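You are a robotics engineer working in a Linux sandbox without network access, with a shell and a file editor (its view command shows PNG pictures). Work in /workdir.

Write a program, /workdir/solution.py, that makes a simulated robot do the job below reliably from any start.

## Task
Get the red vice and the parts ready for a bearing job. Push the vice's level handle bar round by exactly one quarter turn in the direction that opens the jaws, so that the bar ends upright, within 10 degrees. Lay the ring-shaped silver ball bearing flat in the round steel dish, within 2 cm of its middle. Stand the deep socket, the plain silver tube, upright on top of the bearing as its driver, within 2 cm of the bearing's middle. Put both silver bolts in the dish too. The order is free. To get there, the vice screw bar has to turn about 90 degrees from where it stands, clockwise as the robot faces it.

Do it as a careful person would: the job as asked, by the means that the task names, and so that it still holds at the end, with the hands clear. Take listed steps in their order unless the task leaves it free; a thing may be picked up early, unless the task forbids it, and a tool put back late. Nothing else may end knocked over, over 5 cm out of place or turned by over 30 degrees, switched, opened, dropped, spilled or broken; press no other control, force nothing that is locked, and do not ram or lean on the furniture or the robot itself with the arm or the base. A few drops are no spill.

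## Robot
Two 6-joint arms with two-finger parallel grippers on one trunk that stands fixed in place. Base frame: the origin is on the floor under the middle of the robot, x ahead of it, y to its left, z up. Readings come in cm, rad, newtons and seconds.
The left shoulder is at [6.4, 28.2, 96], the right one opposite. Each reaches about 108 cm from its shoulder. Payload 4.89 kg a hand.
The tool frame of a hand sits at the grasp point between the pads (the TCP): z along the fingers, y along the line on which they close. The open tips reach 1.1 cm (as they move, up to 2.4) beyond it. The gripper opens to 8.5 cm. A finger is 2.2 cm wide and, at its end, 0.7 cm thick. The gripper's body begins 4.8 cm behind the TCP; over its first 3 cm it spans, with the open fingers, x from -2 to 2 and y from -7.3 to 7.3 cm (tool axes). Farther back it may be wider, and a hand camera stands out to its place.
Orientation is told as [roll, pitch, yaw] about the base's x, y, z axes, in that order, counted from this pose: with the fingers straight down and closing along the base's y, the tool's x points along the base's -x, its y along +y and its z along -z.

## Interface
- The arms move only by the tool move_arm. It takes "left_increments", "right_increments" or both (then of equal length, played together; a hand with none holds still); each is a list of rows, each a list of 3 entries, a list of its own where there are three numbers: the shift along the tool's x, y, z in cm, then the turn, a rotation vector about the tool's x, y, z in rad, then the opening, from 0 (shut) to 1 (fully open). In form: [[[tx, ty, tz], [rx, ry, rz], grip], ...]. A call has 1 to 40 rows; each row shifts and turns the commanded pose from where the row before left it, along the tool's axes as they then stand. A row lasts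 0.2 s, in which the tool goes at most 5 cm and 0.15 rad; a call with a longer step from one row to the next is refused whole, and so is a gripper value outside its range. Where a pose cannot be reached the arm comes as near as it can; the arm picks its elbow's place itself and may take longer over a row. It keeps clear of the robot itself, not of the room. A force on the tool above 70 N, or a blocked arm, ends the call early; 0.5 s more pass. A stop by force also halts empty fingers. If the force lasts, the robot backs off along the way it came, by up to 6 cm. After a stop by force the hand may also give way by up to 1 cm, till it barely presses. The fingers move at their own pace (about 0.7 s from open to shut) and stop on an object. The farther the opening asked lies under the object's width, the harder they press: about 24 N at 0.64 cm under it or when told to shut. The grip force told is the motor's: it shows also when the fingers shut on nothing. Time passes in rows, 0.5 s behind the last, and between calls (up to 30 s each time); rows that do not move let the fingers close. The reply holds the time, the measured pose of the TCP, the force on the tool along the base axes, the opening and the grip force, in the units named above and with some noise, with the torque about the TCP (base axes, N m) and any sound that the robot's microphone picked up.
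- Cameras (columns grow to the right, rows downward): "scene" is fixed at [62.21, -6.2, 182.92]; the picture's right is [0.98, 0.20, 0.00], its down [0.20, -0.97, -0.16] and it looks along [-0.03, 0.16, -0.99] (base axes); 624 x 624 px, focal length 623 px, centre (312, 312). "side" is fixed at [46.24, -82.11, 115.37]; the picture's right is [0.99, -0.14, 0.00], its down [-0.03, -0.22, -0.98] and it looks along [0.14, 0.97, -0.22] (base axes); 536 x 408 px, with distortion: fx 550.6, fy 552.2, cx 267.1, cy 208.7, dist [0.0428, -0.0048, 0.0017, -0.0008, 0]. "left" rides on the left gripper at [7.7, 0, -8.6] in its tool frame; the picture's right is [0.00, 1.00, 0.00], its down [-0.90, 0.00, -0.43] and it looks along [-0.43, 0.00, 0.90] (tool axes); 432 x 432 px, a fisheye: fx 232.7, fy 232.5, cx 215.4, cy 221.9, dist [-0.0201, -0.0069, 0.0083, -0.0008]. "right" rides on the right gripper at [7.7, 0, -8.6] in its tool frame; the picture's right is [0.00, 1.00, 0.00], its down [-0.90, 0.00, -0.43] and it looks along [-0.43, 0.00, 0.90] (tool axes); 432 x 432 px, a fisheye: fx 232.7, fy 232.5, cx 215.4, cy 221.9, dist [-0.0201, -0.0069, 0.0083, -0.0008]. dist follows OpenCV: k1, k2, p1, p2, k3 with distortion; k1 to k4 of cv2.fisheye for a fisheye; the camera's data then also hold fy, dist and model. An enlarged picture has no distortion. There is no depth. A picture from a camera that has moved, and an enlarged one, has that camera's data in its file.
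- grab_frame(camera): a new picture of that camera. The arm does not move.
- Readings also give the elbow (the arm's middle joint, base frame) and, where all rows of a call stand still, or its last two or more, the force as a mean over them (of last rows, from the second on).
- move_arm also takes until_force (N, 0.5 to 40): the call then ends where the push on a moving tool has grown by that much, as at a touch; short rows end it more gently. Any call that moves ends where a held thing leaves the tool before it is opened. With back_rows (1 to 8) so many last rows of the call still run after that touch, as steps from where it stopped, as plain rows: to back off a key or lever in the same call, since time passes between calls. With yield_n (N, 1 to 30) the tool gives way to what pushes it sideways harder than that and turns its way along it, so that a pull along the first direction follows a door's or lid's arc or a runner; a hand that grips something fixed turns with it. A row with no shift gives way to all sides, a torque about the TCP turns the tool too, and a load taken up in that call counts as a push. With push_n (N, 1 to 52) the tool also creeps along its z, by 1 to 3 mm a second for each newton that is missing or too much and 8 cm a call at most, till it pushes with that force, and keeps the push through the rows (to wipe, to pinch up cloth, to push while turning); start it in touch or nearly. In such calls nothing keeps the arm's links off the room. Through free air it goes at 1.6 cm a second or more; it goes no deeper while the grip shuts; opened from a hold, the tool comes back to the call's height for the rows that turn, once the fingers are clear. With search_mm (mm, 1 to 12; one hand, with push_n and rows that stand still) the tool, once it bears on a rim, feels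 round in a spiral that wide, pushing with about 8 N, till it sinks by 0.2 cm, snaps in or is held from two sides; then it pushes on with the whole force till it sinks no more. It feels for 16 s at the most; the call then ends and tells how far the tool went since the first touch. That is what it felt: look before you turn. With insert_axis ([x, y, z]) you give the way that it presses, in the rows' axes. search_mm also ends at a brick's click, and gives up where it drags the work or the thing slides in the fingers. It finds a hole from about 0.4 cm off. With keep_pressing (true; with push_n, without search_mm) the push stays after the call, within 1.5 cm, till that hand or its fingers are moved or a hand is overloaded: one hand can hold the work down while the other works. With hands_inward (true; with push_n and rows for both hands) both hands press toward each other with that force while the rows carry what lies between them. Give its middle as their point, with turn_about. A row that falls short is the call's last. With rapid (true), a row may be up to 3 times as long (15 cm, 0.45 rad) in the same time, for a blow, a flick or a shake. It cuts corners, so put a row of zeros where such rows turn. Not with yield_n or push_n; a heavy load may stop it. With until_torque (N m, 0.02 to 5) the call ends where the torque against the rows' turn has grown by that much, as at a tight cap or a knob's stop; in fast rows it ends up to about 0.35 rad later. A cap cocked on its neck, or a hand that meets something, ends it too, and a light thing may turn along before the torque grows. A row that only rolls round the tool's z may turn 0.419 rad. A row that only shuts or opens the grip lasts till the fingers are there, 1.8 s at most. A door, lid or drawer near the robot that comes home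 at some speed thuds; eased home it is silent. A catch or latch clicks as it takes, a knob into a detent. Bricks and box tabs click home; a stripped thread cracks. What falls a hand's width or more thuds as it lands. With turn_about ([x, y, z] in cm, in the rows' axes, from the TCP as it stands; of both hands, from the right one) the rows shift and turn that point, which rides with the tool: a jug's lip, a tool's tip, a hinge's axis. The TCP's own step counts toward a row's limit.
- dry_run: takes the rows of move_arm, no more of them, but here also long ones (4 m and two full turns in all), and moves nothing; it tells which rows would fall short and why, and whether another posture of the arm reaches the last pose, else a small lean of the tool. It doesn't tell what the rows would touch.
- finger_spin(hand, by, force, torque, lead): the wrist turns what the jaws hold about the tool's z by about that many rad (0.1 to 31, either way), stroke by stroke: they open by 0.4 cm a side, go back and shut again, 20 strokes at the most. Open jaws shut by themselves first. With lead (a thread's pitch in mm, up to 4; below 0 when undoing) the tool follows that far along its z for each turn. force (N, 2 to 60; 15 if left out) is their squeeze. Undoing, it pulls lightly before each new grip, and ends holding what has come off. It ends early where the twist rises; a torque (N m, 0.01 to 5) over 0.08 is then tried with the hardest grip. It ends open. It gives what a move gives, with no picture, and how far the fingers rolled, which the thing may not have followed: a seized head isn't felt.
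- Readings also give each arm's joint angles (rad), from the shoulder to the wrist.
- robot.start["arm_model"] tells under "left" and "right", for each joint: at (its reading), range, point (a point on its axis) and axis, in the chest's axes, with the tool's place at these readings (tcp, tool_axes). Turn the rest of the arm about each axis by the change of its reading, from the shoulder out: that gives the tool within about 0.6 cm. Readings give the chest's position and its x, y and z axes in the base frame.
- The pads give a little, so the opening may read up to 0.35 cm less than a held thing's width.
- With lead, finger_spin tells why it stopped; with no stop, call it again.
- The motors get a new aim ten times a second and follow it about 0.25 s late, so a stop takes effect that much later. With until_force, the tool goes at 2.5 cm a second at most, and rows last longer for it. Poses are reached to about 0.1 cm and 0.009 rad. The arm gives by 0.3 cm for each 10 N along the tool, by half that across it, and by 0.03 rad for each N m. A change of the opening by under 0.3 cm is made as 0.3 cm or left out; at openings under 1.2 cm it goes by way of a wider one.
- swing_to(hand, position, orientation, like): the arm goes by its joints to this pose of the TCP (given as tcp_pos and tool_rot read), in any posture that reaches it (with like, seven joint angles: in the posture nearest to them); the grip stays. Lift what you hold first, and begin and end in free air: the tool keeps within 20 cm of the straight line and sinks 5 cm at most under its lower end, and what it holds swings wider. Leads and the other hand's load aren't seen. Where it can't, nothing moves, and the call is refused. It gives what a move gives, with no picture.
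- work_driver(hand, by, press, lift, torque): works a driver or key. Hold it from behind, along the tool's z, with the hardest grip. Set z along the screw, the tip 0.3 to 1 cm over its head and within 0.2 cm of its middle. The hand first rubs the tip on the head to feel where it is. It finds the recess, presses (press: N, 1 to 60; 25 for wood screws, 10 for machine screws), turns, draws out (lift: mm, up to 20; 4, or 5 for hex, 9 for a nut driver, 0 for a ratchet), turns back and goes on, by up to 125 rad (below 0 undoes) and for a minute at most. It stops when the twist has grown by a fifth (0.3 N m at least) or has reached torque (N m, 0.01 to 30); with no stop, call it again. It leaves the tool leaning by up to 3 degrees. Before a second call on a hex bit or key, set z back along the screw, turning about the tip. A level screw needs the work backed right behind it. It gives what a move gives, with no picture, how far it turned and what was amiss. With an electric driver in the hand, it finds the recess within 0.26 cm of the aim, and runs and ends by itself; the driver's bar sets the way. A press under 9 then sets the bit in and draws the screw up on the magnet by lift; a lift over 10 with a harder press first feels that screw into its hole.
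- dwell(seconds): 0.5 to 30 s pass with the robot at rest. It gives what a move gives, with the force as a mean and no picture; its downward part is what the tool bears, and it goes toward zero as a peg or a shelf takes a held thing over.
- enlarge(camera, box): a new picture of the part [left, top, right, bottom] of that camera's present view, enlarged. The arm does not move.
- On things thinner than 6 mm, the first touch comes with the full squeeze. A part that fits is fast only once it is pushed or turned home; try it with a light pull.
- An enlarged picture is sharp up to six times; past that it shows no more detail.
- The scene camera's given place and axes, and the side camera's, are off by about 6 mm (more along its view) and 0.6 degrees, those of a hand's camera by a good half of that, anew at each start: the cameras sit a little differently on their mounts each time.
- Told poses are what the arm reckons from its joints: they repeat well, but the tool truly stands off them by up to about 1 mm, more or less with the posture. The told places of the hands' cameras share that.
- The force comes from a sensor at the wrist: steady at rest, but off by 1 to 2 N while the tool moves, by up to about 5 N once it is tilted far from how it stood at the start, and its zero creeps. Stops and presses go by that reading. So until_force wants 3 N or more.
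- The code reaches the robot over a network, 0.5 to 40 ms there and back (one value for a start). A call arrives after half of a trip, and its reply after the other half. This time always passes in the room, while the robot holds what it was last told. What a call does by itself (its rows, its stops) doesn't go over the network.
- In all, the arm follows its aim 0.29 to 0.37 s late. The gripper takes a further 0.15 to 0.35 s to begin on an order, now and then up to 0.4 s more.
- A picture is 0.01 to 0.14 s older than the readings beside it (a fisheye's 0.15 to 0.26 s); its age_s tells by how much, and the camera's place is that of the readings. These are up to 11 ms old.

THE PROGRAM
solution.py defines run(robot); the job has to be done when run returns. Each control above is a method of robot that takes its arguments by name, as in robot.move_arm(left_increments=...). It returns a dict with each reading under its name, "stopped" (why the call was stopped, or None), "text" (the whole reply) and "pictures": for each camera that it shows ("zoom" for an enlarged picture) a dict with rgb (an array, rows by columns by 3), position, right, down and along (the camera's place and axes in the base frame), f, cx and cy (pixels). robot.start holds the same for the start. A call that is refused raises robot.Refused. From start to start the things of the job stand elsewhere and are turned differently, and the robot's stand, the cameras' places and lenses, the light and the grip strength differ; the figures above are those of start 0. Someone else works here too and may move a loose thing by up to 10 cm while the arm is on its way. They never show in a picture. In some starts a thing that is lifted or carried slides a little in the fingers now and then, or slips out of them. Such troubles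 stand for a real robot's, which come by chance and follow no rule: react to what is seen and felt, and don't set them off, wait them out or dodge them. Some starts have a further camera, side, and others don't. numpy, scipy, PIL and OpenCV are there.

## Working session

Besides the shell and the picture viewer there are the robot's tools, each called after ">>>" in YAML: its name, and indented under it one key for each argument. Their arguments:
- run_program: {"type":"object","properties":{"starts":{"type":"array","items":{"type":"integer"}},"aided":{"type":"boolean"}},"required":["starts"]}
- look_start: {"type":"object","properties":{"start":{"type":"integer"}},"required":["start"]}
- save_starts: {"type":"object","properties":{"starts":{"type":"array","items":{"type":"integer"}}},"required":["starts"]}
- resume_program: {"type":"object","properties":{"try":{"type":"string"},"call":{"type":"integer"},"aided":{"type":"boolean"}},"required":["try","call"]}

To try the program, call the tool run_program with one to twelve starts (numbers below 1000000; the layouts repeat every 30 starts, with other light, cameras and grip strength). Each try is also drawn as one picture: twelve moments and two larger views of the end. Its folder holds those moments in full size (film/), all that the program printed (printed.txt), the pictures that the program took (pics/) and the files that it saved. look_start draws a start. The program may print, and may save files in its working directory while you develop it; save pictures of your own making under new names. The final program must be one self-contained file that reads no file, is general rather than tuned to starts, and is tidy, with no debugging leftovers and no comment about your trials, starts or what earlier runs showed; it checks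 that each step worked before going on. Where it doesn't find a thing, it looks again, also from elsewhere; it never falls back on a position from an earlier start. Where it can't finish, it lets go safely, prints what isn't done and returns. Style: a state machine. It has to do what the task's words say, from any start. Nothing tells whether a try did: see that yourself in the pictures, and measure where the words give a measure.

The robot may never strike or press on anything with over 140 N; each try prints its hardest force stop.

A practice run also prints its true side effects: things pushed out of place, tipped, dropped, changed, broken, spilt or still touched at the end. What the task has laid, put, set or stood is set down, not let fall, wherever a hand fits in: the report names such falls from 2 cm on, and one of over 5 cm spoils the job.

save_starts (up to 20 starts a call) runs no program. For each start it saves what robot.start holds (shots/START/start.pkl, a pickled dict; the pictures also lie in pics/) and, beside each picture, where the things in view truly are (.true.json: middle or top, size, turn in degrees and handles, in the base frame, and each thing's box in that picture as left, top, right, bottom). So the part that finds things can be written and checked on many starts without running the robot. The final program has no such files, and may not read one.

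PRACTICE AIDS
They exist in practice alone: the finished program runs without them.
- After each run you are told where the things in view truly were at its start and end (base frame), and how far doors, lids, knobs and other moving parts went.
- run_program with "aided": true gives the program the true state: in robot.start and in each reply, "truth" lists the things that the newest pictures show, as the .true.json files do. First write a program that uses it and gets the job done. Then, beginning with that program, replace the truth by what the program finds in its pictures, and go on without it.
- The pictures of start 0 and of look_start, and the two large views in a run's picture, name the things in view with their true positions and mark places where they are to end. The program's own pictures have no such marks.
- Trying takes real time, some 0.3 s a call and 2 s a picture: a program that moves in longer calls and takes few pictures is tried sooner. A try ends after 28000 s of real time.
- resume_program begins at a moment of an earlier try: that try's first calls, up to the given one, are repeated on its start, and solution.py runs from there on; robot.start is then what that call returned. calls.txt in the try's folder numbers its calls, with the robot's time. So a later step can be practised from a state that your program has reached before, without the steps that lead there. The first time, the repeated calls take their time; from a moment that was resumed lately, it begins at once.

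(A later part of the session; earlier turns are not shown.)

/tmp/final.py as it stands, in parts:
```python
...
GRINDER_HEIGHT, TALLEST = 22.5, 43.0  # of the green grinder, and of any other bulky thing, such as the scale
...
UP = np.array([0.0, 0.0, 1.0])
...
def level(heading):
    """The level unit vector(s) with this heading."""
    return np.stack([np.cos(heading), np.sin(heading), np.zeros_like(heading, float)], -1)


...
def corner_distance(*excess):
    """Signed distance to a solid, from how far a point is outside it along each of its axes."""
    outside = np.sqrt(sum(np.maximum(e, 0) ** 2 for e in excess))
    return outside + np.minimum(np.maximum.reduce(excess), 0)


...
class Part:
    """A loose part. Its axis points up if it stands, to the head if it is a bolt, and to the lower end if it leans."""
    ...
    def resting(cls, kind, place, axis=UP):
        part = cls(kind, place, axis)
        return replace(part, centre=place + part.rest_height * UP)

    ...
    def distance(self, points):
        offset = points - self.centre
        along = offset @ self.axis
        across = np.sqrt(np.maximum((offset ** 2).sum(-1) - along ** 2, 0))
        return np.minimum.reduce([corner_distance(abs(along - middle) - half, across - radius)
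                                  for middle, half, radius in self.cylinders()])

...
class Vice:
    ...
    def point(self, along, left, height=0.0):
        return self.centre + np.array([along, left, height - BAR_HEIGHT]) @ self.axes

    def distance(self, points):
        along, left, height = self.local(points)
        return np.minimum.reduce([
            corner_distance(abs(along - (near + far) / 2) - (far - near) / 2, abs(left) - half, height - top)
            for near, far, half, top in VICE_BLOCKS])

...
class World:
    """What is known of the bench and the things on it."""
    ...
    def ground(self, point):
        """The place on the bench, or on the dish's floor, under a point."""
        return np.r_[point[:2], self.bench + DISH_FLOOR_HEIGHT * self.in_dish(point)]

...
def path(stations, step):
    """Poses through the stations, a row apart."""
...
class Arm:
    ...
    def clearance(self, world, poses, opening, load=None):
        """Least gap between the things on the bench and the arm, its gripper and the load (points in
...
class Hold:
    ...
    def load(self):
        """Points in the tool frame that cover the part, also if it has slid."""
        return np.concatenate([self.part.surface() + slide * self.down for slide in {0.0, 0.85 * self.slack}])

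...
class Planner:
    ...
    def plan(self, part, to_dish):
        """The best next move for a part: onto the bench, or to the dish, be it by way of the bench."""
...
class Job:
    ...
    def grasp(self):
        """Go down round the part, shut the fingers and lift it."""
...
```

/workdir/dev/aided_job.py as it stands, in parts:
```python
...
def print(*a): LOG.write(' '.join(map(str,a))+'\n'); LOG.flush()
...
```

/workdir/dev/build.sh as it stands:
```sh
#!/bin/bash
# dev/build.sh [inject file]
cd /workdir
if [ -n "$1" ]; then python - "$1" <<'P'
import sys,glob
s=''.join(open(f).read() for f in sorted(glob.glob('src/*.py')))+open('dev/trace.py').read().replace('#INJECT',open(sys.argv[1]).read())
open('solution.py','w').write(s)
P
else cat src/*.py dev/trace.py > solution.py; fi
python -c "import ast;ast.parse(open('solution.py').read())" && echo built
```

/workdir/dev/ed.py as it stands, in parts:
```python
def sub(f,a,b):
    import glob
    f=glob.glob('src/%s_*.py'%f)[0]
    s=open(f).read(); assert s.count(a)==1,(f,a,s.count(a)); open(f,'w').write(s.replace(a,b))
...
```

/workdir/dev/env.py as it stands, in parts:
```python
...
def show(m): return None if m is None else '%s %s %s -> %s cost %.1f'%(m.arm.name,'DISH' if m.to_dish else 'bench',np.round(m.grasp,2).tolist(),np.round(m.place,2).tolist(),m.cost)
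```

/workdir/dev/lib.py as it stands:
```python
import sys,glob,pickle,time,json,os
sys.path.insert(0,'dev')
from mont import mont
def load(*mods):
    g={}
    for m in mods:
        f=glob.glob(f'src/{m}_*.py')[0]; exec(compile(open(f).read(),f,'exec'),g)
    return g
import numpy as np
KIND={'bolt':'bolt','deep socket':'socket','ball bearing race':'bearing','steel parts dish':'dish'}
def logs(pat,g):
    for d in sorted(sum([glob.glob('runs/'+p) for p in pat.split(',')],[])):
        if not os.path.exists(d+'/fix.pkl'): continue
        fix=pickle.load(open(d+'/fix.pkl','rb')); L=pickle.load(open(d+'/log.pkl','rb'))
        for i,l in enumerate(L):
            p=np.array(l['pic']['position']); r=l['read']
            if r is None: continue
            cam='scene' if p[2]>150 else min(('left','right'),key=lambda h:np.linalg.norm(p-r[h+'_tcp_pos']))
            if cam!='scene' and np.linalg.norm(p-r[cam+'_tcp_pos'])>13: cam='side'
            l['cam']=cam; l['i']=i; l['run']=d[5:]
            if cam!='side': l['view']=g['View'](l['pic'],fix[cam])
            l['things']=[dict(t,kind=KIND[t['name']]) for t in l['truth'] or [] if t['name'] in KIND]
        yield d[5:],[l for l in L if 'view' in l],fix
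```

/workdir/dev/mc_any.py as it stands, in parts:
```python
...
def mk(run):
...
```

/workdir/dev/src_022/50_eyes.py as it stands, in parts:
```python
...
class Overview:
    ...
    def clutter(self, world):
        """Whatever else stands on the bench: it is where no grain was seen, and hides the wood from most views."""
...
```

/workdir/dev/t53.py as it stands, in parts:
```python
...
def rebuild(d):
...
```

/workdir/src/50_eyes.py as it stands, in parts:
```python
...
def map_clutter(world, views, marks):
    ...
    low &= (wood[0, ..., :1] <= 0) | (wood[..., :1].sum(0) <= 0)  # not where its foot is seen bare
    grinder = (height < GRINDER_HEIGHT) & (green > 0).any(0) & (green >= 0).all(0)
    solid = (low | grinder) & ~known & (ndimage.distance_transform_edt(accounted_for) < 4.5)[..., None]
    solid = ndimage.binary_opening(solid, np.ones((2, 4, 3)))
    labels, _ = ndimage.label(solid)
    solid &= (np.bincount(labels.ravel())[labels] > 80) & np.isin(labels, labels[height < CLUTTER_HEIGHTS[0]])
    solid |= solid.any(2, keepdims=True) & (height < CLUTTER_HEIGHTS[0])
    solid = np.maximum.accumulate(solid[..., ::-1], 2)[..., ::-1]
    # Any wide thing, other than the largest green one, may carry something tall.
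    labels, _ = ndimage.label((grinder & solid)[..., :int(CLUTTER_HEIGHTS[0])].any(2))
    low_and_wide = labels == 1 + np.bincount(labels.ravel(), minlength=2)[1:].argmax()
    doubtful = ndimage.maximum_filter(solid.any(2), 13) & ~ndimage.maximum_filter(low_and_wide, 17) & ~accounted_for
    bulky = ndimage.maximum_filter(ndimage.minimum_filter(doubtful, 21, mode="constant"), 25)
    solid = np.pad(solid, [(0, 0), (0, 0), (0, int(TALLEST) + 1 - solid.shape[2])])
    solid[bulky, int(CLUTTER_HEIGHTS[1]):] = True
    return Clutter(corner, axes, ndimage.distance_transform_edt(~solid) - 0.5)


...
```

```bash
cd /workdir; cat dev/mc_any.py; echo -----; cat dev/seq.py; ls runs/031_start* -d; ls runs/$(ls runs | grep '^031' | head -1)
```

```text
import sys; sys.path.insert(0,'dev')
from env import *
import t53, re, os
def mk(run):
    w=t53.rebuild('runs/'+run)[0]; W=pickle.load(open(f'runs/{run}/world.pkl','rb'))
    n=int(run.split('start')[1])
    f=[f'shots/{k}/start.pkl' for k in (n,n%30,n%30%20) if os.path.exists(f'shots/{k}/start.pkl')][0]
    class R: start=pickle.load(open(f,'rb'))
    link=Link(R); arms=[FakeArm(link,'left'),FakeArm(link,'right')]
    l=[x for x in open(f'runs/{run}/log.txt') if x.startswith('survey>choose')]
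    w.dish=np.r_[eval(re.search(r'dish(\[[^\]]*\])',l[0]).group(1)),w.bench]; w.extend_outline(ring(w.dish,UP,DISH_FLOOR_RADIUS))
    first=[Part.resting(k,w.ground(np.array(eval(c))),level(np.radians(float(h))) if k=='bolt' else UP) for k,c,h in re.findall(r'(bolt|bearing|socket)(\[[^\]]*\]) h(\S+)',l[0])]
    return w,arms,first
def drop(w,kind,a,b,rng):
    for _ in range(500):
        place=a+(b-a)*min(1,rng.uniform(0,1.15))+np.r_[rng.normal(0,2,2),0]; h=rng.uniform(0,6.28)
        s=Part.resting(kind,w.ground(place),UP if kind=='bearing' or (kind=='socket' and rng.random()<.3) else level(h))
        pts=s.surface()
        if w.distance(pts).min()>-0.1 and w.inside_edge(place)>1 and (w.in_dish(place) or apart(place,w.dish)>DISH_RADIUS): break
    s.score=.65; return s
def sim(w,arms,first,rng,verbose=False):
    w.parts=[replace(p) for p in first]; pl=Planner(w,arms); true=None
    j=Job.__new__(Job); j.world,j.planner,j.arms,j.tries,j.placed=w,pl,arms,Counter(),set(); j.bar_upright=True; j.misses=[]; j.before_slip=None; j.eyes=type("E",(),dict(mistakes=[]))(); out=[]; t0=time.time()
    slip=rng.integers(4); shove=rng.integers(8); count=0
    while j.choose()==j.approach and len(out)<24:
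        m=j.move; j.before_slip=None
        if count==shove and not w.in_dish(m.part.centre):
            shove=-1; w.parts.remove(m.part)
            for _ in range(200):
                p=replace(m.part.turned(rng.uniform(-.5,.5)),centre=m.part.centre+level(rng.uniform(0,6.28))*rng.uniform(6,10))
                if w.distance(p.surface()).min()>.8 and w.inside_edge(p.centre)>2 and apart(p.centre,w.dish)>9: break
            else: p=m.part
            w.parts.append(p); out.append('SHOVE[%.0f %.0f]'%tuple(p.centre[:2])); continue
        if m.style is Style.STAND_UP and not m.part.mouth_seen:
            seen=replace(m.part,axis=true,mouth_seen=True); w.parts[w.parts.index(m.part)]=seen
            if true@level(m.grasp[5])>0: out.append('?'); continue
            m.part=seen; m.hold=replace(m.hold,part=Hold.taken(seen,m.grasp,m.style).part)
        out.append('%s%s%s%.0f'%(m.arm.name[0],m.part.kind[:2]+{'ACROSS':'','STAND_UP':'^','ENDWISE':'='}[m.style.name],'>' if m.to_dish else '_',m.cost))
        if verbose: print(m.part.kind,m.part.centre.round(1),show(m))
        p=m.hold.part_at(m.place); g=w.ground(p.centre)+np.r_[rng.normal(0,.15,2),0]
        j.placed.discard(p.kind); w.parts.remove(m.part); count+=m.to_dish
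        if m.to_dish and count-1==slip:
            slip=-1; j.before_slip=list(w.parts); s=drop(w,p.kind,m.part.centre,p.centre,rng)
            if s.fallen: true=s.axis*rng.choice([-1,1])
            w.parts.append(s); out.append('SLIP%s[%.1f %.1f h%d r%.1f]'%('~'*s.fallen,*s.centre[:2],np.degrees(heading_of(s.axis)),apart(s.centre,w.dish))); continue
        if m.to_dish: j.placed.add(p.kind)
        if p.kind=='socket' and m.to_dish: g[2]+=1.2
        if p.fallen:
            true=level(heading_of(p.axis*np.sign(m.part.axis@true))+rng.normal(0,.04)); g[:2]+=rng.normal(0,.4,2)
            new=Part.resting('socket',g,true*rng.choice([-1,1])); new.score=.6
        else: new=Part.resting(p.kind,g,level(heading_of(p.axis)+rng.normal(0,.04)) if p.lying else UP)
        w.parts.append(new)
    ok=j.socket_stood() and not j.waiting()
    return ('ok  ' if ok else 'FAIL')+' '+' '.join(out)+' %.0fs'%(time.time()-t0)
if __name__=='__main__':
    for run in sys.argv[1].split(','):
        w,arms,first=mk(run); print(run,'dish',w.dish[:2].round(1),'vice',w.vice.centre[:2].round(1),flush=True)
        for seed in eval(sys.argv[2]):
            rng=np.random.default_rng(seed+1000*int(run.split('start')[1]))
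            print('  ',seed,sim(w,arms,first,rng,len(sys.argv)>3),flush=True)
-----
import sys; sys.path.insert(0,'dev')
from env import *
RUN={7:'013_start45',12:'013_start17',17:'012_start12'}
def sim(vy,dish,parts=None,seed=0,verbose=False,run=None,placed=()):
    rng=np.random.default_rng(seed)
    parts=parts or [('bolt',84,vy-24,rng.uniform(0,360)),('bolt',70,vy-30,rng.uniform(0,360)),('socket',92,vy-32),('bearing',79,vy-33)]
    w,arms,pl=env(run or RUN[vy],vy,dish,parts)
    j=Job.__new__(Job); j.world,j.planner,j.arms,j.tries,j.placed=w,pl,arms,Counter(),set(placed); j.bar_upright=True; j.misses=[]; j.before_slip=None; j.eyes=type("E",(),dict(mistakes=[]))(); out=[]; t0=time.time()
    while j.choose()==j.approach and len(out)<14:
        m=j.move; out.append('%s%s%s%.0f'%(m.arm.name[0],m.part.kind[:2]+{'ACROSS':'','STAND_UP':'^','ENDWISE':'='}[m.style.name],'>' if m.to_dish else '_',m.cost))
        if verbose: print(m.part.kind,show(m),'|',why(m.arm,w,m.place,m.part.width+.8,ignore=[m.part]))
        p=m.hold.part_at(m.place); g=w.ground(p.centre)+np.r_[rng.normal(0,.15,2),0]
        j.placed.discard(p.kind)
        if m.to_dish: j.placed.add(p.kind)
        if p.kind=='socket' and m.to_dish: g[2]+=1.2
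        w.parts[w.parts.index(m.part)]=Part.resting(p.kind,g,level(heading_of(p.axis)+rng.normal(0,.04)) if p.lying else UP)
    ok=j.socket_stood() and not j.waiting()
    return ('ok  ' if ok else 'FAIL')+' '+' '.join(out)+' %.0fs'%(time.time()-t0)
if __name__=='__main__':
    for vy,x,dy in eval(sys.argv[1]): print(vy,x,dy,sim(vy,[x,vy+dy],seed=x+int(dy),verbose=len(sys.argv)>2),flush=True)
runs/031_start150
runs/031_start162
runs/031_start163
runs/031_start164
runs/031_start166
runs/031_start167
runs/031_start168
runs/031_start169
runs/031_start170
runs/031_start171
runs/031_start175
runs/031_start176
calls.txt
film
film.png
log.txt
pics
pics.pkl
printed.txt
solution.py
world.pkl
```

```bash
cd /workdir; python dev/t324.py; python - <<'P'
import json,glob
for f in sorted(glob.glob('shots/324/pics/*scene*.true.json'))[:1]:
    t=json.load(open(f))
    for x in (t if isinstance(t,list) else t.get('things',t)): print(x)
P
ls shots | tr '\n' ' '
```

```text
80.2703696009107 5061
{'name': 'vice screw bar', 'centre': [55.0, 12.0, 84.6], 'handles': [[54.8, 12.0, 84.6]], 'moves': 'turns', 'axis': [1.0, 0.0, 0.0], 'pivot': [56.6, 12.0, 84.6], 'now': 0.0, 'shut_open': [0.0, 200.0], 'box': [179, 335, 287, 358]}
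{'name': 'ball bearing race', 'centre': [84.3, -1.2, 80.6], 'size': [4.0, 3.9, 1.2], 'yaw': -66.0, 'tilt': 0, 'foot_top_z': [80.0, 81.2], 'box': [313, 180, 336, 204]}
{'name': 'steel parts dish', 'centre': [91.6, 27.7, 82.1], 'size': [15.0, 14.6, 4.2], 'yaw': 159.0, 'tilt': 0, 'foot_top_z': [80.0, 84.2], 'box': [113, 101, 201, 181]}
{'name': 'deep socket', 'centre': [61.9, -19.2, 83.0], 'size': [2.5, 2.5, 6.0], 'yaw': 0.0, 'tilt': 0, 'foot_top_z': [80.0, 86.0], 'box': [423, 302, 445, 328]}
{'name': 'bolt', 'centre': [81.2, -26.0, 80.9], 'size': [5.8, 2.0, 1.7], 'yaw': -65.0, 'tilt': 0, 'foot_top_z': [80.0, 81.7], 'box': [452, 205, 485, 223]}
{'name': 'bolt', 'centre': [87.9, -13.6, 80.9], 'size': [5.8, 2.0, 1.7], 'yaw': -100.0, 'tilt': 0, 'foot_top_z': [80.0, 81.7], 'box': [379, 167, 413, 182]}
{'name': 'bench grinder plug', 'centre': [64.9, 29.5, 88.5], 'size': [3.6, 4.0, 4.3], 'yaw': 90.0, 'tilt': 90, 'foot_top_z': [86.5, 90.5], 'box': [108, 258, 132, 262]}
{'name': 'vice jaw', 'centre': [62.5, 12.0, 87.0], 'moves': 'slides', 'axis': [-1.0, 0.0, 0.0], 'now': 0.0, 'shut_open': [0.0, 8.0], 'box': [181, 228, 280, 341]}
{'name': 'bench grinder cord', 'centre': [71.3, 33.9, 81.2], 'corners': [[66.4, 29.3, 81.3], [77.5, 41.5, 82.0], [77.5, 41.5, 82.0], [65.9, 29.6, 84.1]], 'top_z': 85.5, 'box': [72, 225, 122, 258]}
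{'name': 'bench grinder wheels', 'centre': [83.0, 50.0, 92.5], 'moves': 'turns', 'axis': [-1.0, 0.0, 0.0], 'pivot': [83.0, 50.0, 92.5], 'now': 0.0, 'shut_open': [0.0, 180.0]}
0 1 10 11 112 113 12 13 14 142 143 15 16 17 18 19 2 22 23 3 324 4 5 52 53 6 7 8 82 83 9 
```

View /workdir/dev/t324.png

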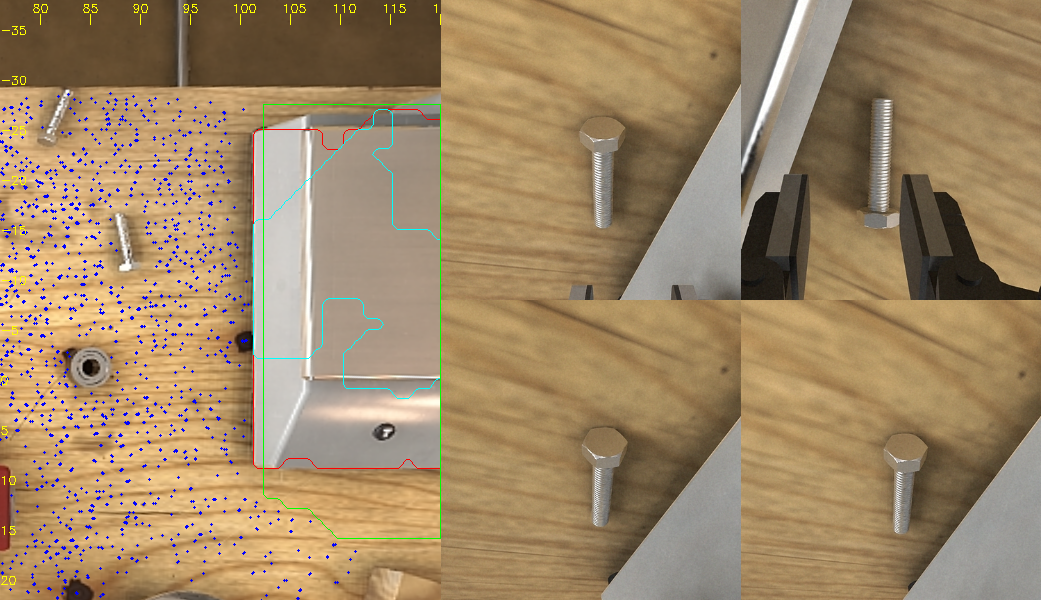

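```bash
cd /workdir; cp -r src dev/src_033; dev/build.sh
```

```text
built
```

>>> run_program:
  starts: [324]
  aided: true

```text
start 324: the program ran to its end; ended at 542 s after 300 calls; force stops 0; side effects: none; picture: runs/038_start324/film.png
truly, at the start (base frame, cm): vice screw bar middle [55.0, 12.0, 84.6], turned to 0.0 degrees (shut 0.0, open 200.0); ball bearing race middle [84.3, -1.2, 80.6], turned -66.0 degrees; steel parts dish middle [91.6, 27.7, 82.1], turned 159.0 degrees; deep socket middle [61.9, -19.2, 83.0], turned 0.0 degrees; bolt middle [81.2, -26.0, 80.9], turned -65.0 degrees; bolt middle [87.9, -13.6, 80.9], turned -100.0 degrees; bench grinder plug middle [64.9, 29.5, 88.5], turned 90.0 degrees; vice jaw middle [62.5, 12.0, 87.0], slid to 0.0 (shut 0.0, open 8.0); bench grinder cord middle [71.3, 33.9, 81.2]; bench grinder wheels middle [83.0, 50.0, 92.5], turned to 0.0 degrees (shut 0.0, open 180.0)
truly, at the end (base frame, cm): vice screw bar middle [54.8, 12.0, 84.6], turned to 90.5 degrees (shut 0.0, open 200.0); ball bearing race middle [91.8, 27.6, 82.0], turned -42.0 degrees; steel parts dish middle [91.6, 27.7, 82.1], turned 159.0 degrees; deep socket middle [91.7, 27.8, 85.6], turned -6.0 degrees; bolt middle [89.9, 31.1, 82.3], turned 36.0 degrees; bolt middle [92.5, 24.4, 82.3], turned -167.0 degrees; bench grinder plug middle [64.9, 29.5, 88.5], turned 90.0 degrees
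truly, parts that move: vice screw bar turns from 0 (shut) to 200 (open) degrees: 0 at the start, 0 to 90.5 on the way, 90.5 at the end; vice jaw slides from 0 (shut) to 80 (open) mm: 0 at the start, 0 to 1.5 on the way, 1.5 at the end; bench grinder wheels turns from 0 (shut) to 180 (open) degrees: 0 at the start, 0 to 0 on the way, 0 at the end; shop scale tare button slides from 0 (shut) to 2 (open) mm: -0 at the start, -0 to -0 on the way, -0 at the end
The job is done.
```

```bash
cd /workdir; cat src/*.py > solution.py; d=$(ls -d runs/*_start324 | tail -1); echo $d; grep -v '^      pic' $d/log.txt | cut -c1-260 | tail -90
```

```text
runs/038_start324
locate>calibrate [0 cpu 1] vice[55.53, 11.89, 84.6] h-0.0 a0.0 s0.67 parks [[50.01, 42.0, 126.0, 0.0, 0.0, 0.0], [50.01, -42.0, 126.0, 0.0, 0.0, 0.0]]
calibrate>map_bench [46 cpu 11] bench 80.40 marks 5199
map_bench>survey [46 cpu 14] vice[54.95, 11.9, 85.0] h0.0 a0.0 s0.68 dish [91.78, 27.67, 80.4]
survey>feel_bench [46 cpu 21] dish[91.78, 27.67] bearing[84.42, -1.29, 81.0] h0 s0.78 bolt[87.87, -13.74, 81.25] h77 s0.61 bolt[81.22, -26.2, 81.25] h113 s0.56 socket[61.94, -19.3, 83.4] h0 s0.71
    stop left stopped in row 24 (left hand): TOUCH; the commanded pose now lies on t err [-0.0, -0.01, 1.09] w 0.0 F [0.5, 0.0, 0.4]
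feel_bench>map_bench [81 cpu 23] bench 79.99 marks 5045
map_bench>turn_bar [88 cpu 24] vice[54.93, 11.91, 84.59] h0.0 a0.0 s0.66 dish [91.78, 27.72, 79.99]
turn_bar>turn_bar [115 cpu 25] 
turn_bar>survey [122 cpu 27] 
survey>choose [126 cpu 31] dish[91.78, 27.72] bearing[84.42, -1.34, 80.59] h0 s0.74 bolt[87.92, -13.79, 80.84] h77 s0.61 bolt[81.22, -26.3, 80.84] h113 s0.57 socket[61.94, -19.35, 82.99] h0 s0.75
choose>approach [126 cpu 38] right bolt[87.92, -13.79, 80.84] h77 s0.61 bench [87.92, -13.79, 82.64, 0.0, 0.0, 1.34] open 2.7 -> [74.84, -8.62, 82.64, 0.0, 0.0, -0.63] cost 0.7
approach>grasp [145 cpu 38] bolt[87.82, -13.89, 80.84] h80 s0.44 | truth g race[84.3, -1.2, 80.6] y-66 t0 s dish[91.6, 27.7, 82.1] y159 t0 socket[61.9, -19.2, 83.0] y0 t0 bolt[81.2, -26.0, 80.9] y-65 t0 bolt[87.9, -13.6, 80.9] y-100 t0
grasp>carry [154 cpu 38] w 0.96
carry>set_down [159 cpu 38] 
    stop right stopped in row 14 (right hand): TOUCH; the commanded pose now lies on  err [0.04, -0.04, 2.01] w 0.96 F [-0.6, 0.6, 1.0]
set_down>survey [170 cpu 39] 
survey>choose [174 cpu 43] dish[91.78, 27.72] bearing[84.42, -1.29, 80.59] h0 s0.75 bolt[81.22, -26.3, 80.84] h113 s0.56 socket[61.94, -19.35, 82.99] h0 s0.76 bolt[75.14, -8.95, 80.84] h-36 s0.57
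choose>approach [174 cpu 48] left bolt[81.22, -26.3, 80.84] h113 s0.56 DISH [80.48, -25.46, 83.11, 0.14, -0.44, -1.17] open 2.7 -> [89.34, 29.91, 84.42, 0.31, -0.44, 0.52] cost 4.0
approach>grasp [192 cpu 49] bolt[81.32, -26.15, 80.84] h115 s0.34 | truth g race[84.3, -1.2, 80.6] y-66 t0 s dish[91.6, 27.7, 82.1] y159 t0 socket[61.9, -19.2, 83.0] y0 t0 bolt[81.2, -26.0, 80.9] y-65 t0 bolt[75.2, -8.8, 80.9] y143 t0
grasp>carry [202 cpu 49] w 1.01
carry>check_rim [208 cpu 49] 
check_rim>carry [208 cpu 49] dish[91.78, 27.72] DISH out 7.4 | truth g race[84.3, -1.2, 80.6] y-66 t0 s dish[91.6, 27.7, 82.1] y159 t0 socket[61.9, -19.2, 83.0] y0 t0 bolt[88.5, 20.9, 87.0] y17 t9 bolt[75.2, -8.8, 80.9] y143 t0
carry>check_rim [209 cpu 49] 
check_rim>carry [209 cpu 49] dish[91.78, 27.72] DISH out 5.9 | truth g race[84.3, -1.2, 80.6] y-66 t0 s dish[91.6, 27.7, 82.1] y159 t0 socket[61.9, -19.2, 83.0] y0 t0 bolt[88.8, 22.6, 86.8] y20 t9 bolt[75.2, -8.8, 80.9] y143 t0
carry>check_rim [211 cpu 49] 
check_rim>carry [211 cpu 49] dish[91.78, 27.72] DISH out 4.6 | truth g race[84.3, -1.2, 80.6] y-66 t0 s dish[91.6, 27.7, 82.1] y159 t0 socket[61.9, -19.2, 83.0] y0 t0 bolt[88.9, 23.9, 86.7] y23 t10 bolt[75.2, -8.8, 80.9] y143 t0
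carry>aim [214 cpu 49] 
aim>set_down [214 cpu 50] bolt[81.32, -26.15, 80.84] h115 s0.34 | truth g race[84.3, -1.2, 80.6] y-66 t0 s dish[91.6, 27.7, 82.1] y159 t0 socket[61.9, -19.2, 83.0] y0 t0 bolt[89.9, 31.0, 85.8] y35 t13 bolt[75.2, -8.8, 80.9] y143 t0
    stop left stopped in row 17 (left hand): TOUCH; the commanded pose now lies on t err [0.05, -0.1, 0.97] w 0.96 F [0.1, -0.2, 2.0]
set_down>survey [225 cpu 50] 
survey>choose [230 cpu 71] dish[91.82, 27.72] bearing[84.42, -1.34, 80.59] h0 s0.74 socket[61.94, -19.35, 82.99] h0 s0.76 bolt[75.14, -8.95, 80.84] h-36 s0.57 bolt[90.07, 31.27, 82.24] h-143 s0.28
choose>approach [230 cpu 75] left bolt[75.14, -8.95, 80.84] h-36 s0.57 DISH [75.0, -8.86, 82.72, 0.0, -0.09, -0.63] open 2.7 -> [92.52, 24.49, 84.11, -0.1, -0.09, 0.26] cost 1.5
approach>grasp [262 cpu 75] bolt[75.29, -8.85, 80.84] h-36 s0.51 | truth g race[84.3, -1.2, 80.6] y-66 t0 s dish[91.6, 27.7, 82.1] y159 t0 socket[61.9, -19.2, 83.0] y0 t0 bolt[89.9, 31.1, 82.3] y36 t0 bolt[75.2, -8.8, 80.9] y143 t0
grasp>carry [271 cpu 75] w 0.96
carry>check_rim [276 cpu 75] 
check_rim>carry [276 cpu 75] dish[91.82, 27.72] DISH out 6.8 | truth g race[84.3, -1.2, 80.6] y-66 t0 s dish[91.6, 27.7, 82.1] y159 t0 socket[61.9, -19.2, 83.0] y0 t0 bolt[89.9, 31.1, 82.3] y36 t0 bolt[90.8, 21.0, 87.2] y-172 t7
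carry>check_rim [278 cpu 75] 
check_rim>carry [278 cpu 75] dish[91.82, 27.72] DISH out 5.1 | truth g race[84.3, -1.2, 80.6] y-66 t0 s dish[91.6, 27.7, 82.1] y159 t0 socket[61.9, -19.2, 83.0] y0 t0 bolt[89.9, 31.1, 82.3] y36 t0 bolt[91.6, 22.6, 86.6] y-169 t8
carry>aim [280 cpu 75] 
aim>set_down [280 cpu 76] bolt[75.29, -8.85, 80.84] h-36 s0.51 | truth g race[84.3, -1.2, 80.6] y-66 t0 s dish[91.6, 27.7, 82.1] y159 t0 socket[61.9, -19.2, 83.0] y0 t0 bolt[89.9, 31.1, 82.3] y36 t0 bolt[92.5, 24.4, 85.9] y-167 t8
    stop left stopped in row 16 (left hand): TOUCH; the commanded pose now lies on t err [0.0, 0.04, 0.87] w 0.96 F [0.1, 0.0, 1.1]
set_down>survey [291 cpu 76] 
survey>choose [296 cpu 99] dish[91.82, 27.72] bolt[92.67, 24.37, 82.24] h13 s0.44 bearing[84.42, -1.29, 80.59] h0 s0.75 socket[61.94, -19.35, 82.99] h0 s0.76 bolt[90.07, 31.27, 82.24] h-143 s0.28
choose>approach [296 cpu 100] left bearing[84.42, -1.29, 80.59] h0 s0.75 DISH [84.42, -1.29, 82.45, 0.0, 0.0, -0.52] open 5.7 -> [91.82, 27.72, 83.85, 0.0, 0.0, -1.05] cost 0.7
approach>grasp [328 cpu 100] bearing[84.47, -1.24, 80.59] h0 s0.61 | truth g race[84.3, -1.2, 80.6] y-66 t0 s dish[91.6, 27.7, 82.1] y159 t0 socket[61.9, -19.2, 83.0] y0 t0 bolt[89.9, 31.1, 82.3] y36 t0 bolt[92.5, 24.4, 82.3] y-167 t0
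grasp>carry [337 cpu 100] w 4.01
    stop left stopped in row 8 (left hand): the held thing left the tool; the comman err [-4.54, -18.1, -0.85] w 1.92 F [0.6, -0.7, -0.5]
carry>recover [342 cpu 100] 
recover>survey [344 cpu 100] 
survey>choose [349 cpu 123] dish[91.82, 27.72] bolt[92.67, 24.37, 82.24] h13 s0.44 socket[61.94, -19.35, 82.99] h0 s0.76 bearing[86.23, 5.7, 80.59] h0 s0.73 bolt[90.07, 31.27, 82.24] h-143 s0.28
choose>approach [349 cpu 123] left bearing[86.23, 5.7, 80.59] h0 s0.73 DISH [86.23, 5.7, 82.45, 0.0, 0.0, -0.52] open 5.7 -> [91.82, 27.72, 83.85, 0.0, 0.0, -1.05] cost 0.7
approach>grasp [380 cpu 123] bearing[86.23, 5.8, 80.59] h0 s0.59 | truth g race[86.1, 5.8, 80.6] y-63 t0 s dish[91.6, 27.7, 82.1] y159 t0 socket[61.9, -19.2, 83.0] y0 t0 bolt[89.9, 31.1, 82.3] y36 t0 bolt[92.5, 24.4, 82.3] y-167 t0
grasp>carry [389 cpu 123] w 3.96
    stop left stopped in row 10 (left hand): the held thing left the tool; the comma err [-2.05, -7.72, 1.01] w 0.0 F [0.6, 0.2, -1.1]
carry>recover [394 cpu 123] 
recover>survey [396 cpu 123] 
survey>choose [401 cpu 146] dish[91.82, 27.72] bolt[92.67, 24.37, 82.24] h13 s0.44 socket[61.94, -19.35, 82.99] h0 s0.76 bearing[88.46, 15.67, 80.59] h0 s0.75 bolt[90.07, 31.27, 82.24] h-143 s0.28
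choose>approach [401 cpu 146] left bearing[88.46, 15.67, 80.59] h0 s0.75 DISH [88.46, 15.67, 82.45, 0.0, 0.0, -1.57] open 5.7 -> [91.82, 27.72, 83.85, 0.0, 0.0, -1.05] cost 0.8
approach>grasp [431 cpu 146] bearing[88.41, 15.67, 80.59] h0 s0.63 | truth g race[88.3, 15.7, 80.6] y-71 t0 s dish[91.6, 27.7, 82.1] y159 t0 socket[61.9, -19.2, 83.0] y0 t0 bolt[89.9, 31.1, 82.3] y36 t0 bolt[92.5, 24.4, 82.3] y-167 t0
grasp>carry [440 cpu 146] w 3.96
carry>aim [444 cpu 146] 
aim>set_down [444 cpu 147] bearing[88.41, 15.67, 80.59] h0 s0.63 | truth g race[91.8, 27.6, 85.7] y-42 t1 s dish[91.6, 27.7, 82.1] y159 t0 socket[61.9, -19.2, 83.0] y0 t0 bolt[89.9, 31.1, 82.3] y36 t0 bolt[92.5, 24.4, 82.3] y-167 t0
    stop left stopped in row 17 (left hand): TOUCH; the commanded pose now lies on t err [-0.0, -0.0, 0.87] w 3.96 F [-0.2, 0.3, 0.1]
set_down>survey [455 cpu 147] 
survey>choose [460 cpu 168] dish[91.82, 27.72] bearing[91.92, 27.67, 81.99] h0 s0.74 bolt[92.67, 24.37, 82.24] h13 s0.44 socket[61.94, -19.35, 82.99] h0 s0.77 bolt[90.07, 31.27, 82.24] h-143 s0.29
choose>approach [460 cpu 168] left socket[61.94, -19.35, 82.99] h0 s0.77 DISH [61.94, -19.35, 84.59, 0.0, 0.0, -0.79] open 4.2 -> [91.92, 27.67, 87.19, 0.0, 0.0, -0.79] cost 0.1
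approach>grasp [490 cpu 168] socket[62.14, -19.3, 82.99] h0 s0.73 | truth g race[91.8, 27.6, 82.0] y-42 t0 s dish[91.6, 27.7, 82.1] y159 t0 socket[61.9, -19.2, 83.0] y0 t0 bolt[89.9, 31.1, 82.3] y36 t0 bolt[92.5, 24.4, 82.3] y-167 t0
grasp>carry [498 cpu 168] w 2.47
carry>aim [506 cpu 168] 
aim>set_down [506 cpu 169] socket[62.14, -19.3, 82.99] h0 s0.73 | truth g race[91.8, 27.6, 82.0] y-42 t0 s dish[91.6, 27.7, 82.1] y159 t0 socket[91.7, 27.9, 88.0] y-6 t1 bolt[89.9, 31.1, 82.3] y36 t0 bolt[92.5, 24.4, 82.3] y-167 t0
    stop left stopped in row 28 (left hand): TOUCH; the commanded pose now lies on t err [0.04, -0.01, 2.75] w 2.47 F [0.0, -0.3, 0.9]
set_down>survey [519 cpu 169] 
survey>choose [523 cpu 189] dish[91.82, 27.72] bearing[91.94, 27.62, 81.99] h0 s0.54 socket[91.84, 27.82, 85.59] h0 s0.84 bolt[92.67, 24.37, 82.24] h13 s0.45 bolt[90.07, 31.27, 82.24] h-143 s0.30
choose>finish [523 cpu 189] 
finish>None [523 cpu 189] 
```

```bash
cd /workdir; cat > dev/t_scale.py <<'P'
import sys; sys.path.insert(0,'dev')
from env import *
import t53
for d in sorted(glob.glob('runs/031_start*'))+['runs/038_start324']:
    P=pickle.load(open(d+'/pics.pkl','rb')); names={}
    for p in P:
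        for t in p['truth'] or []:
            if 'scale' in t['name']: names[t['name']]=t
    w,views,W,_=t53.rebuild(d)
    print(d,w.vice.centre.round(1),round(np.degrees(w.vice.heading)),{k:(v['centre'],v.get('size'),v.get('yaw')) for k,v in names.items()})
    for left in (-34,-22,-10):
        al=np.arange(35,60,.1); pts=np.array([w.vice.point(a,left,5) for a in al]); g=w.clutter.distance(pts)
        print('    left',left,'solid from along',al[np.argmax(g<0.01)].round(1) if (g<0.01).any() else None,end='')
    print(flush=True)
P
timeout 550 python dev/t_scale.py
```

```text
runs/031_start150 [54.9 11.9 84.6] 0 {'shop scale tare button': ([109.0, 4.8, 86.4], None, None), 'shop scale': ([115.0, -9.5, 101.0], [32.0, 36.0, 42.0], 180.0)}
    left -34 solid from along 45.7    left -22 solid from along 45.7    left -10 solid from along 45.7
runs/031_start162 [54.9 17.  84.6] 0 {'shop scale tare button': ([109.0, 9.8, 86.4], None, None), 'shop scale': ([115.0, -4.5, 101.0], [32.0, 36.0, 42.0], 180.0)}
    left -34 solid from along 45.0    left -22 solid from along 45.0    left -10 solid from along 45.0
runs/031_start163 [55.1 11.9 84.6] -3 {'shop scale tare button': ([109.0, 4.8, 86.4], None, None), 'shop scale': ([115.0, -9.5, 101.0], [32.0, 36.0, 42.0], 180.0)}
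    left -34 solid from along 47.4    left -22 solid from along 47.0    left -10 solid from along 46.0
runs/031_start164 [54.8  7.  84.6] 0 {'shop scale tare button': ([109.0, -0.2, 86.4], None, None), 'shop scale': ([115.0, -14.5, 101.0], [32.0, 36.0, 42.0], 180.0)}
    left -34 solid from along 44.3    left -22 solid from along 45.3    left -10 solid from along 45.3
runs/031_start166 [54.8 11.9 84.6] 0 {'shop scale tare button': ([109.0, 4.8, 86.4], None, None), 'shop scale': ([115.0, -9.5, 101.0], [32.0, 36.0, 42.0], 180.0)}
    left -34 solid from along 45.5    left -22 solid from along 45.5    left -10 solid from along 45.5
runs/031_start167 [54.8 11.8 84.6] 0 {'shop scale tare button': ([109.0, 4.8, 86.4], None, None), 'shop scale': ([115.0, -9.5, 101.0], [32.0, 36.0, 42.0], 180.0)}
    left -34 solid from along 46.0    left -22 solid from along 46.0    left -10 solid from along 46.0
runs/031_start168 [54.8 11.9 84.6] 0 {'shop scale tare button': ([109.0, 4.8, 86.4], None, None), 'shop scale': ([115.0, -9.5, 101.0], [32.0, 36.0, 42.0], 180.0)}
    left -34 solid from along 45.2    left -22 solid from along 45.2    left -10 solid from along 45.2
runs/031_start169 [54.8 17.  84.6] 1 {'shop scale tare button': ([109.0, 9.8, 86.4], None, None), 'shop scale': ([115.0, -4.5, 101.0], [32.0, 36.0, 42.0], 180.0)}
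    left -34 solid from along 45.7    left -22 solid from along 45.7    left -10 solid from along 45.7
runs/031_start170 [54.8 11.9 84.5] 0 {'shop scale tare button': ([109.0, 4.9, 86.4], None, None), 'shop scale': ([115.0, -9.5, 101.0], [32.0, 36.0, 42.0], -180.0)}
    left -34 solid from along 46.0    left -22 solid from along 46.0    left -10 solid from along 46.0
runs/031_start171 [54.8  6.8 84.6] 1 {'shop scale tare button': ([109.0, -0.2, 86.4], None, None), 'shop scale': ([115.0, -14.5, 101.0], [32.0, 36.0, 42.0], 180.0)}
    left -34 solid from along 45.6    left -22 solid from along 45.6    left -10 solid from along 45.6
runs/031_start175 [54.9 17.  84.5] 0 {'shop scale tare button': ([109.0, 9.8, 86.4], None, None), 'shop scale': ([115.0, -4.5, 101.0], [32.0, 36.0, 42.0], 180.0)}
    left -34 solid from along 45.3    left -22 solid from along 45.3    left -10 solid from along 45.5
runs/031_start176 [55.  16.8 84.5] 0 {'shop scale tare button': ([109.0, 9.8, 86.4], None, None), 'shop scale': ([115.0, -4.5, 101.0], [32.0, 36.0, 42.0], 180.0)}
    left -34 solid from along 45.3    left -22 solid from along 45.3    left -10 solid from along 45.3
runs/038_start324 [54.9 11.9 84.6] 0 {'shop scale tare button': ([109.0, 4.8, 86.4], None, None), 'shop scale': ([115.0, -9.5, 101.0], [32.0, 36.0, 42.0], 180.0)}
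    left -34 solid from along 46.5    left -22 solid from along 46.5    left -10 solid from along 46.5
```

```bash
cd /workdir; cat dev/ed.py; python - <<'P'
import sys; sys.path.insert(0,'dev')
from ed import *
sub('50','''    # Any wide thing, other than the largest green one, may carry something tall.
''','''    # Any wide thing, other than the largest green one, may overhang its feet and carry something tall.
''')
sub('50','''    solid = np.pad(solid, [(0, 0), (0, 0), (0, int(TALLEST)''','''    solid |= ndimage.maximum_filter(solid & ndimage.maximum_filter(bulky, 9)[..., None], (5, 5, 1))
    solid = np.pad(solid, [(0, 0), (0, 0), (0, int(TALLEST)''')
P
cat > dev/t_near.py <<'P'
import sys; sys.path.insert(0,'dev')
from env import *
import mc_any
run=sys.argv[1]
w,arms,first=mc_any.mk(run)
class Box:
    def distance(s,p): return corner_distance(abs(p[...,0]-115)-16,abs(p[...,1]-(w.vice.centre[1]-21.5))-18,p[...,2]-89)
for kind,x,y,h in eval(sys.argv[2]):
    p=Part.resting(kind,w.ground(np.array([x,y,0.])),level(np.radians(h)) if kind=='bolt' else UP); w.parts=[p]
    t0=time.time(); m=Planner(w,arms).plan(p,kind!='socket')
    gap=m and m.arm.clearance(World(w.bench-9,clutter=Box()),m.grasp[None],m.opening)[0]
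    print(kind,x,y,h,m and m.style.name,show(m),'true gap',gap and round(gap,1),'%.0fs'%(time.time()-t0),flush=True)
P
timeout 550 python dev/t_near.py 038_start324 "[('bolt',96.4,-14.5,h) for h in (-71,109,-90,-45,0,180,45)]+[('bolt',x,-14.5,-80) for x in (92,94,95.5,97)]+[(k,x,-14.5,0) for k in ('bearing','socket') for x in (94,95,96)]"
```

```text
def sub(f,a,b):
    import glob
    f=glob.glob('src/%s_*.py'%f)[0]
    s=open(f).read(); assert s.count(a)==1,(f,a,s.count(a)); open(f,'w').write(s.replace(a,b))
def between(f,a,b,new):
    import glob
    f=glob.glob('src/%s_*.py'%f)[0]
    s=open(f).read(); i=s.index(a); j=s.index(b,i) if b else len(s); open(f,'w').write(s[:i]+new+s[j:])
bolt 96.4 -14.5 -71 ACROSS right bench [94.86, -11.85, 83.13, 0.21, -0.61, -1.24] -> [74.1, -5.41, 83.13, 0.21, -0.61, -0.6] cost 9.0 true gap 0.2 5s
bolt 96.4 -14.5 109 ENDWISE right bench [95.37, -14.85, 82.44, 0.0, -0.35, 0.33] -> [76.31, -7.52, 82.44, 0.0, -0.35, 0.97] cost 2.7 true gap 0.7 7s
bolt 96.4 -14.5 -90 ENDWISE right bench [95.82, -14.5, 82.44, 0.0, -0.35, -0.0] -> [76.59, -7.11, 82.44, 0.0, -0.35, 0.97] cost 2.2 true gap 1.6 4s
bolt 96.4 -14.5 -45 ACROSS left DISH [94.05, -12.69, 83.04, 0.14, -0.61, -0.79] -> [88.51, 29.09, 84.38, 0.42, -0.61, 0.26] cost 8.1 true gap 1.8 6s
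bolt 96.4 -14.5 0 ACROSS right bench [95.66, -14.5, 82.86, 0.0, -0.35, -0.0] -> [76.31, -6.21, 82.86, 0.0, -0.35, -0.6] cost 2.1 true gap 1.5 7s
bolt 96.4 -14.5 180 ACROSS right bench [95.66, -14.5, 82.86, 0.0, -0.35, -0.0] -> [76.31, -6.21, 82.86, 0.0, -0.35, -0.6] cost 2.1 true gap 1.5 7s
bolt 96.4 -14.5 45 ACROSS right bench [94.74, -15.93, 82.99, -0.07, -0.35, 0.79] -> [73.25, -7.2, 82.99, -0.07, -0.35, -0.63] cost 4.1 true gap 0.5 7s
bolt 92 -14.5 -80 ACROSS right bench [91.83, -14.35, 82.86, 0.07, -0.09, -1.4] -> [76.69, -6.64, 82.86, 0.07, -0.09, -0.6] cost 1.5 true gap 1.1 6s
bolt 94 -14.5 -80 ACROSS left DISH [93.01, -12.33, 83.13, 0.21, -0.61, -1.4] -> [89.08, 29.33, 84.38, 0.42, -0.61, 0.26] cost 8.4 true gap 1.5 5s
bolt 95.5 -14.5 -80 ENDWISE right bench [94.92, -14.6, 82.44, 0.0, -0.35, 0.17] -> [76.59, -7.11, 82.44, 0.0, -0.35, 0.97] cost 1.8 true gap 1.8 4s
bolt 97 -14.5 -80 ENDWISE right bench [96.25, -14.63, 82.47, 0.0, -0.44, 0.17] -> [76.49, -7.25, 82.47, 0.0, -0.44, 0.97] cost 3.0 true gap 0.4 4s
bearing 94 -14.5 0 ACROSS left DISH [92.97, -13.47, 82.67, 0.0, -0.61, -0.79] -> [90.75, 26.69, 84.07, 0.0, -0.61, 0.79] cost 4.4 true gap 1.6 0s
bearing 95 -14.5 0 ACROSS right bench [94.44, -14.5, 82.66, 0.0, -0.26, 0.0] -> [76.36, -6.62, 82.66, 0.0, -0.26, -0.0] cost 1.3 true gap 2.5 0s
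bearing 96 -14.5 0 ACROSS right bench [95.23, -14.5, 82.69, 0.0, -0.35, 0.0] -> [76.15, -6.62, 82.69, 0.0, -0.35, -0.0] cost 1.7 true gap 2.1 0s
socket 94 -14.5 0 ACROSS right bench [93.81, -14.5, 84.56, 0.0, -0.17, -0.0] -> [76.73, -6.62, 84.56, 0.0, -0.17, 0.0] cost 1.0 true gap 3.4 0s
socket 95 -14.5 0 ACROSS right bench [94.73, -14.5, 84.51, 0.0, -0.26, -0.0] -> [76.64, -6.62, 84.51, 0.0, -0.26, 0.0] cost 1.4 true gap 2.6 0s
socket 96 -14.5 0 ACROSS right bench [95.65, -14.5, 84.45, 0.0, -0.35, -0.0] -> [76.57, -6.62, 84.45, 0.0, -0.35, 0.0] cost 1.9 true gap 1.6 0s
```

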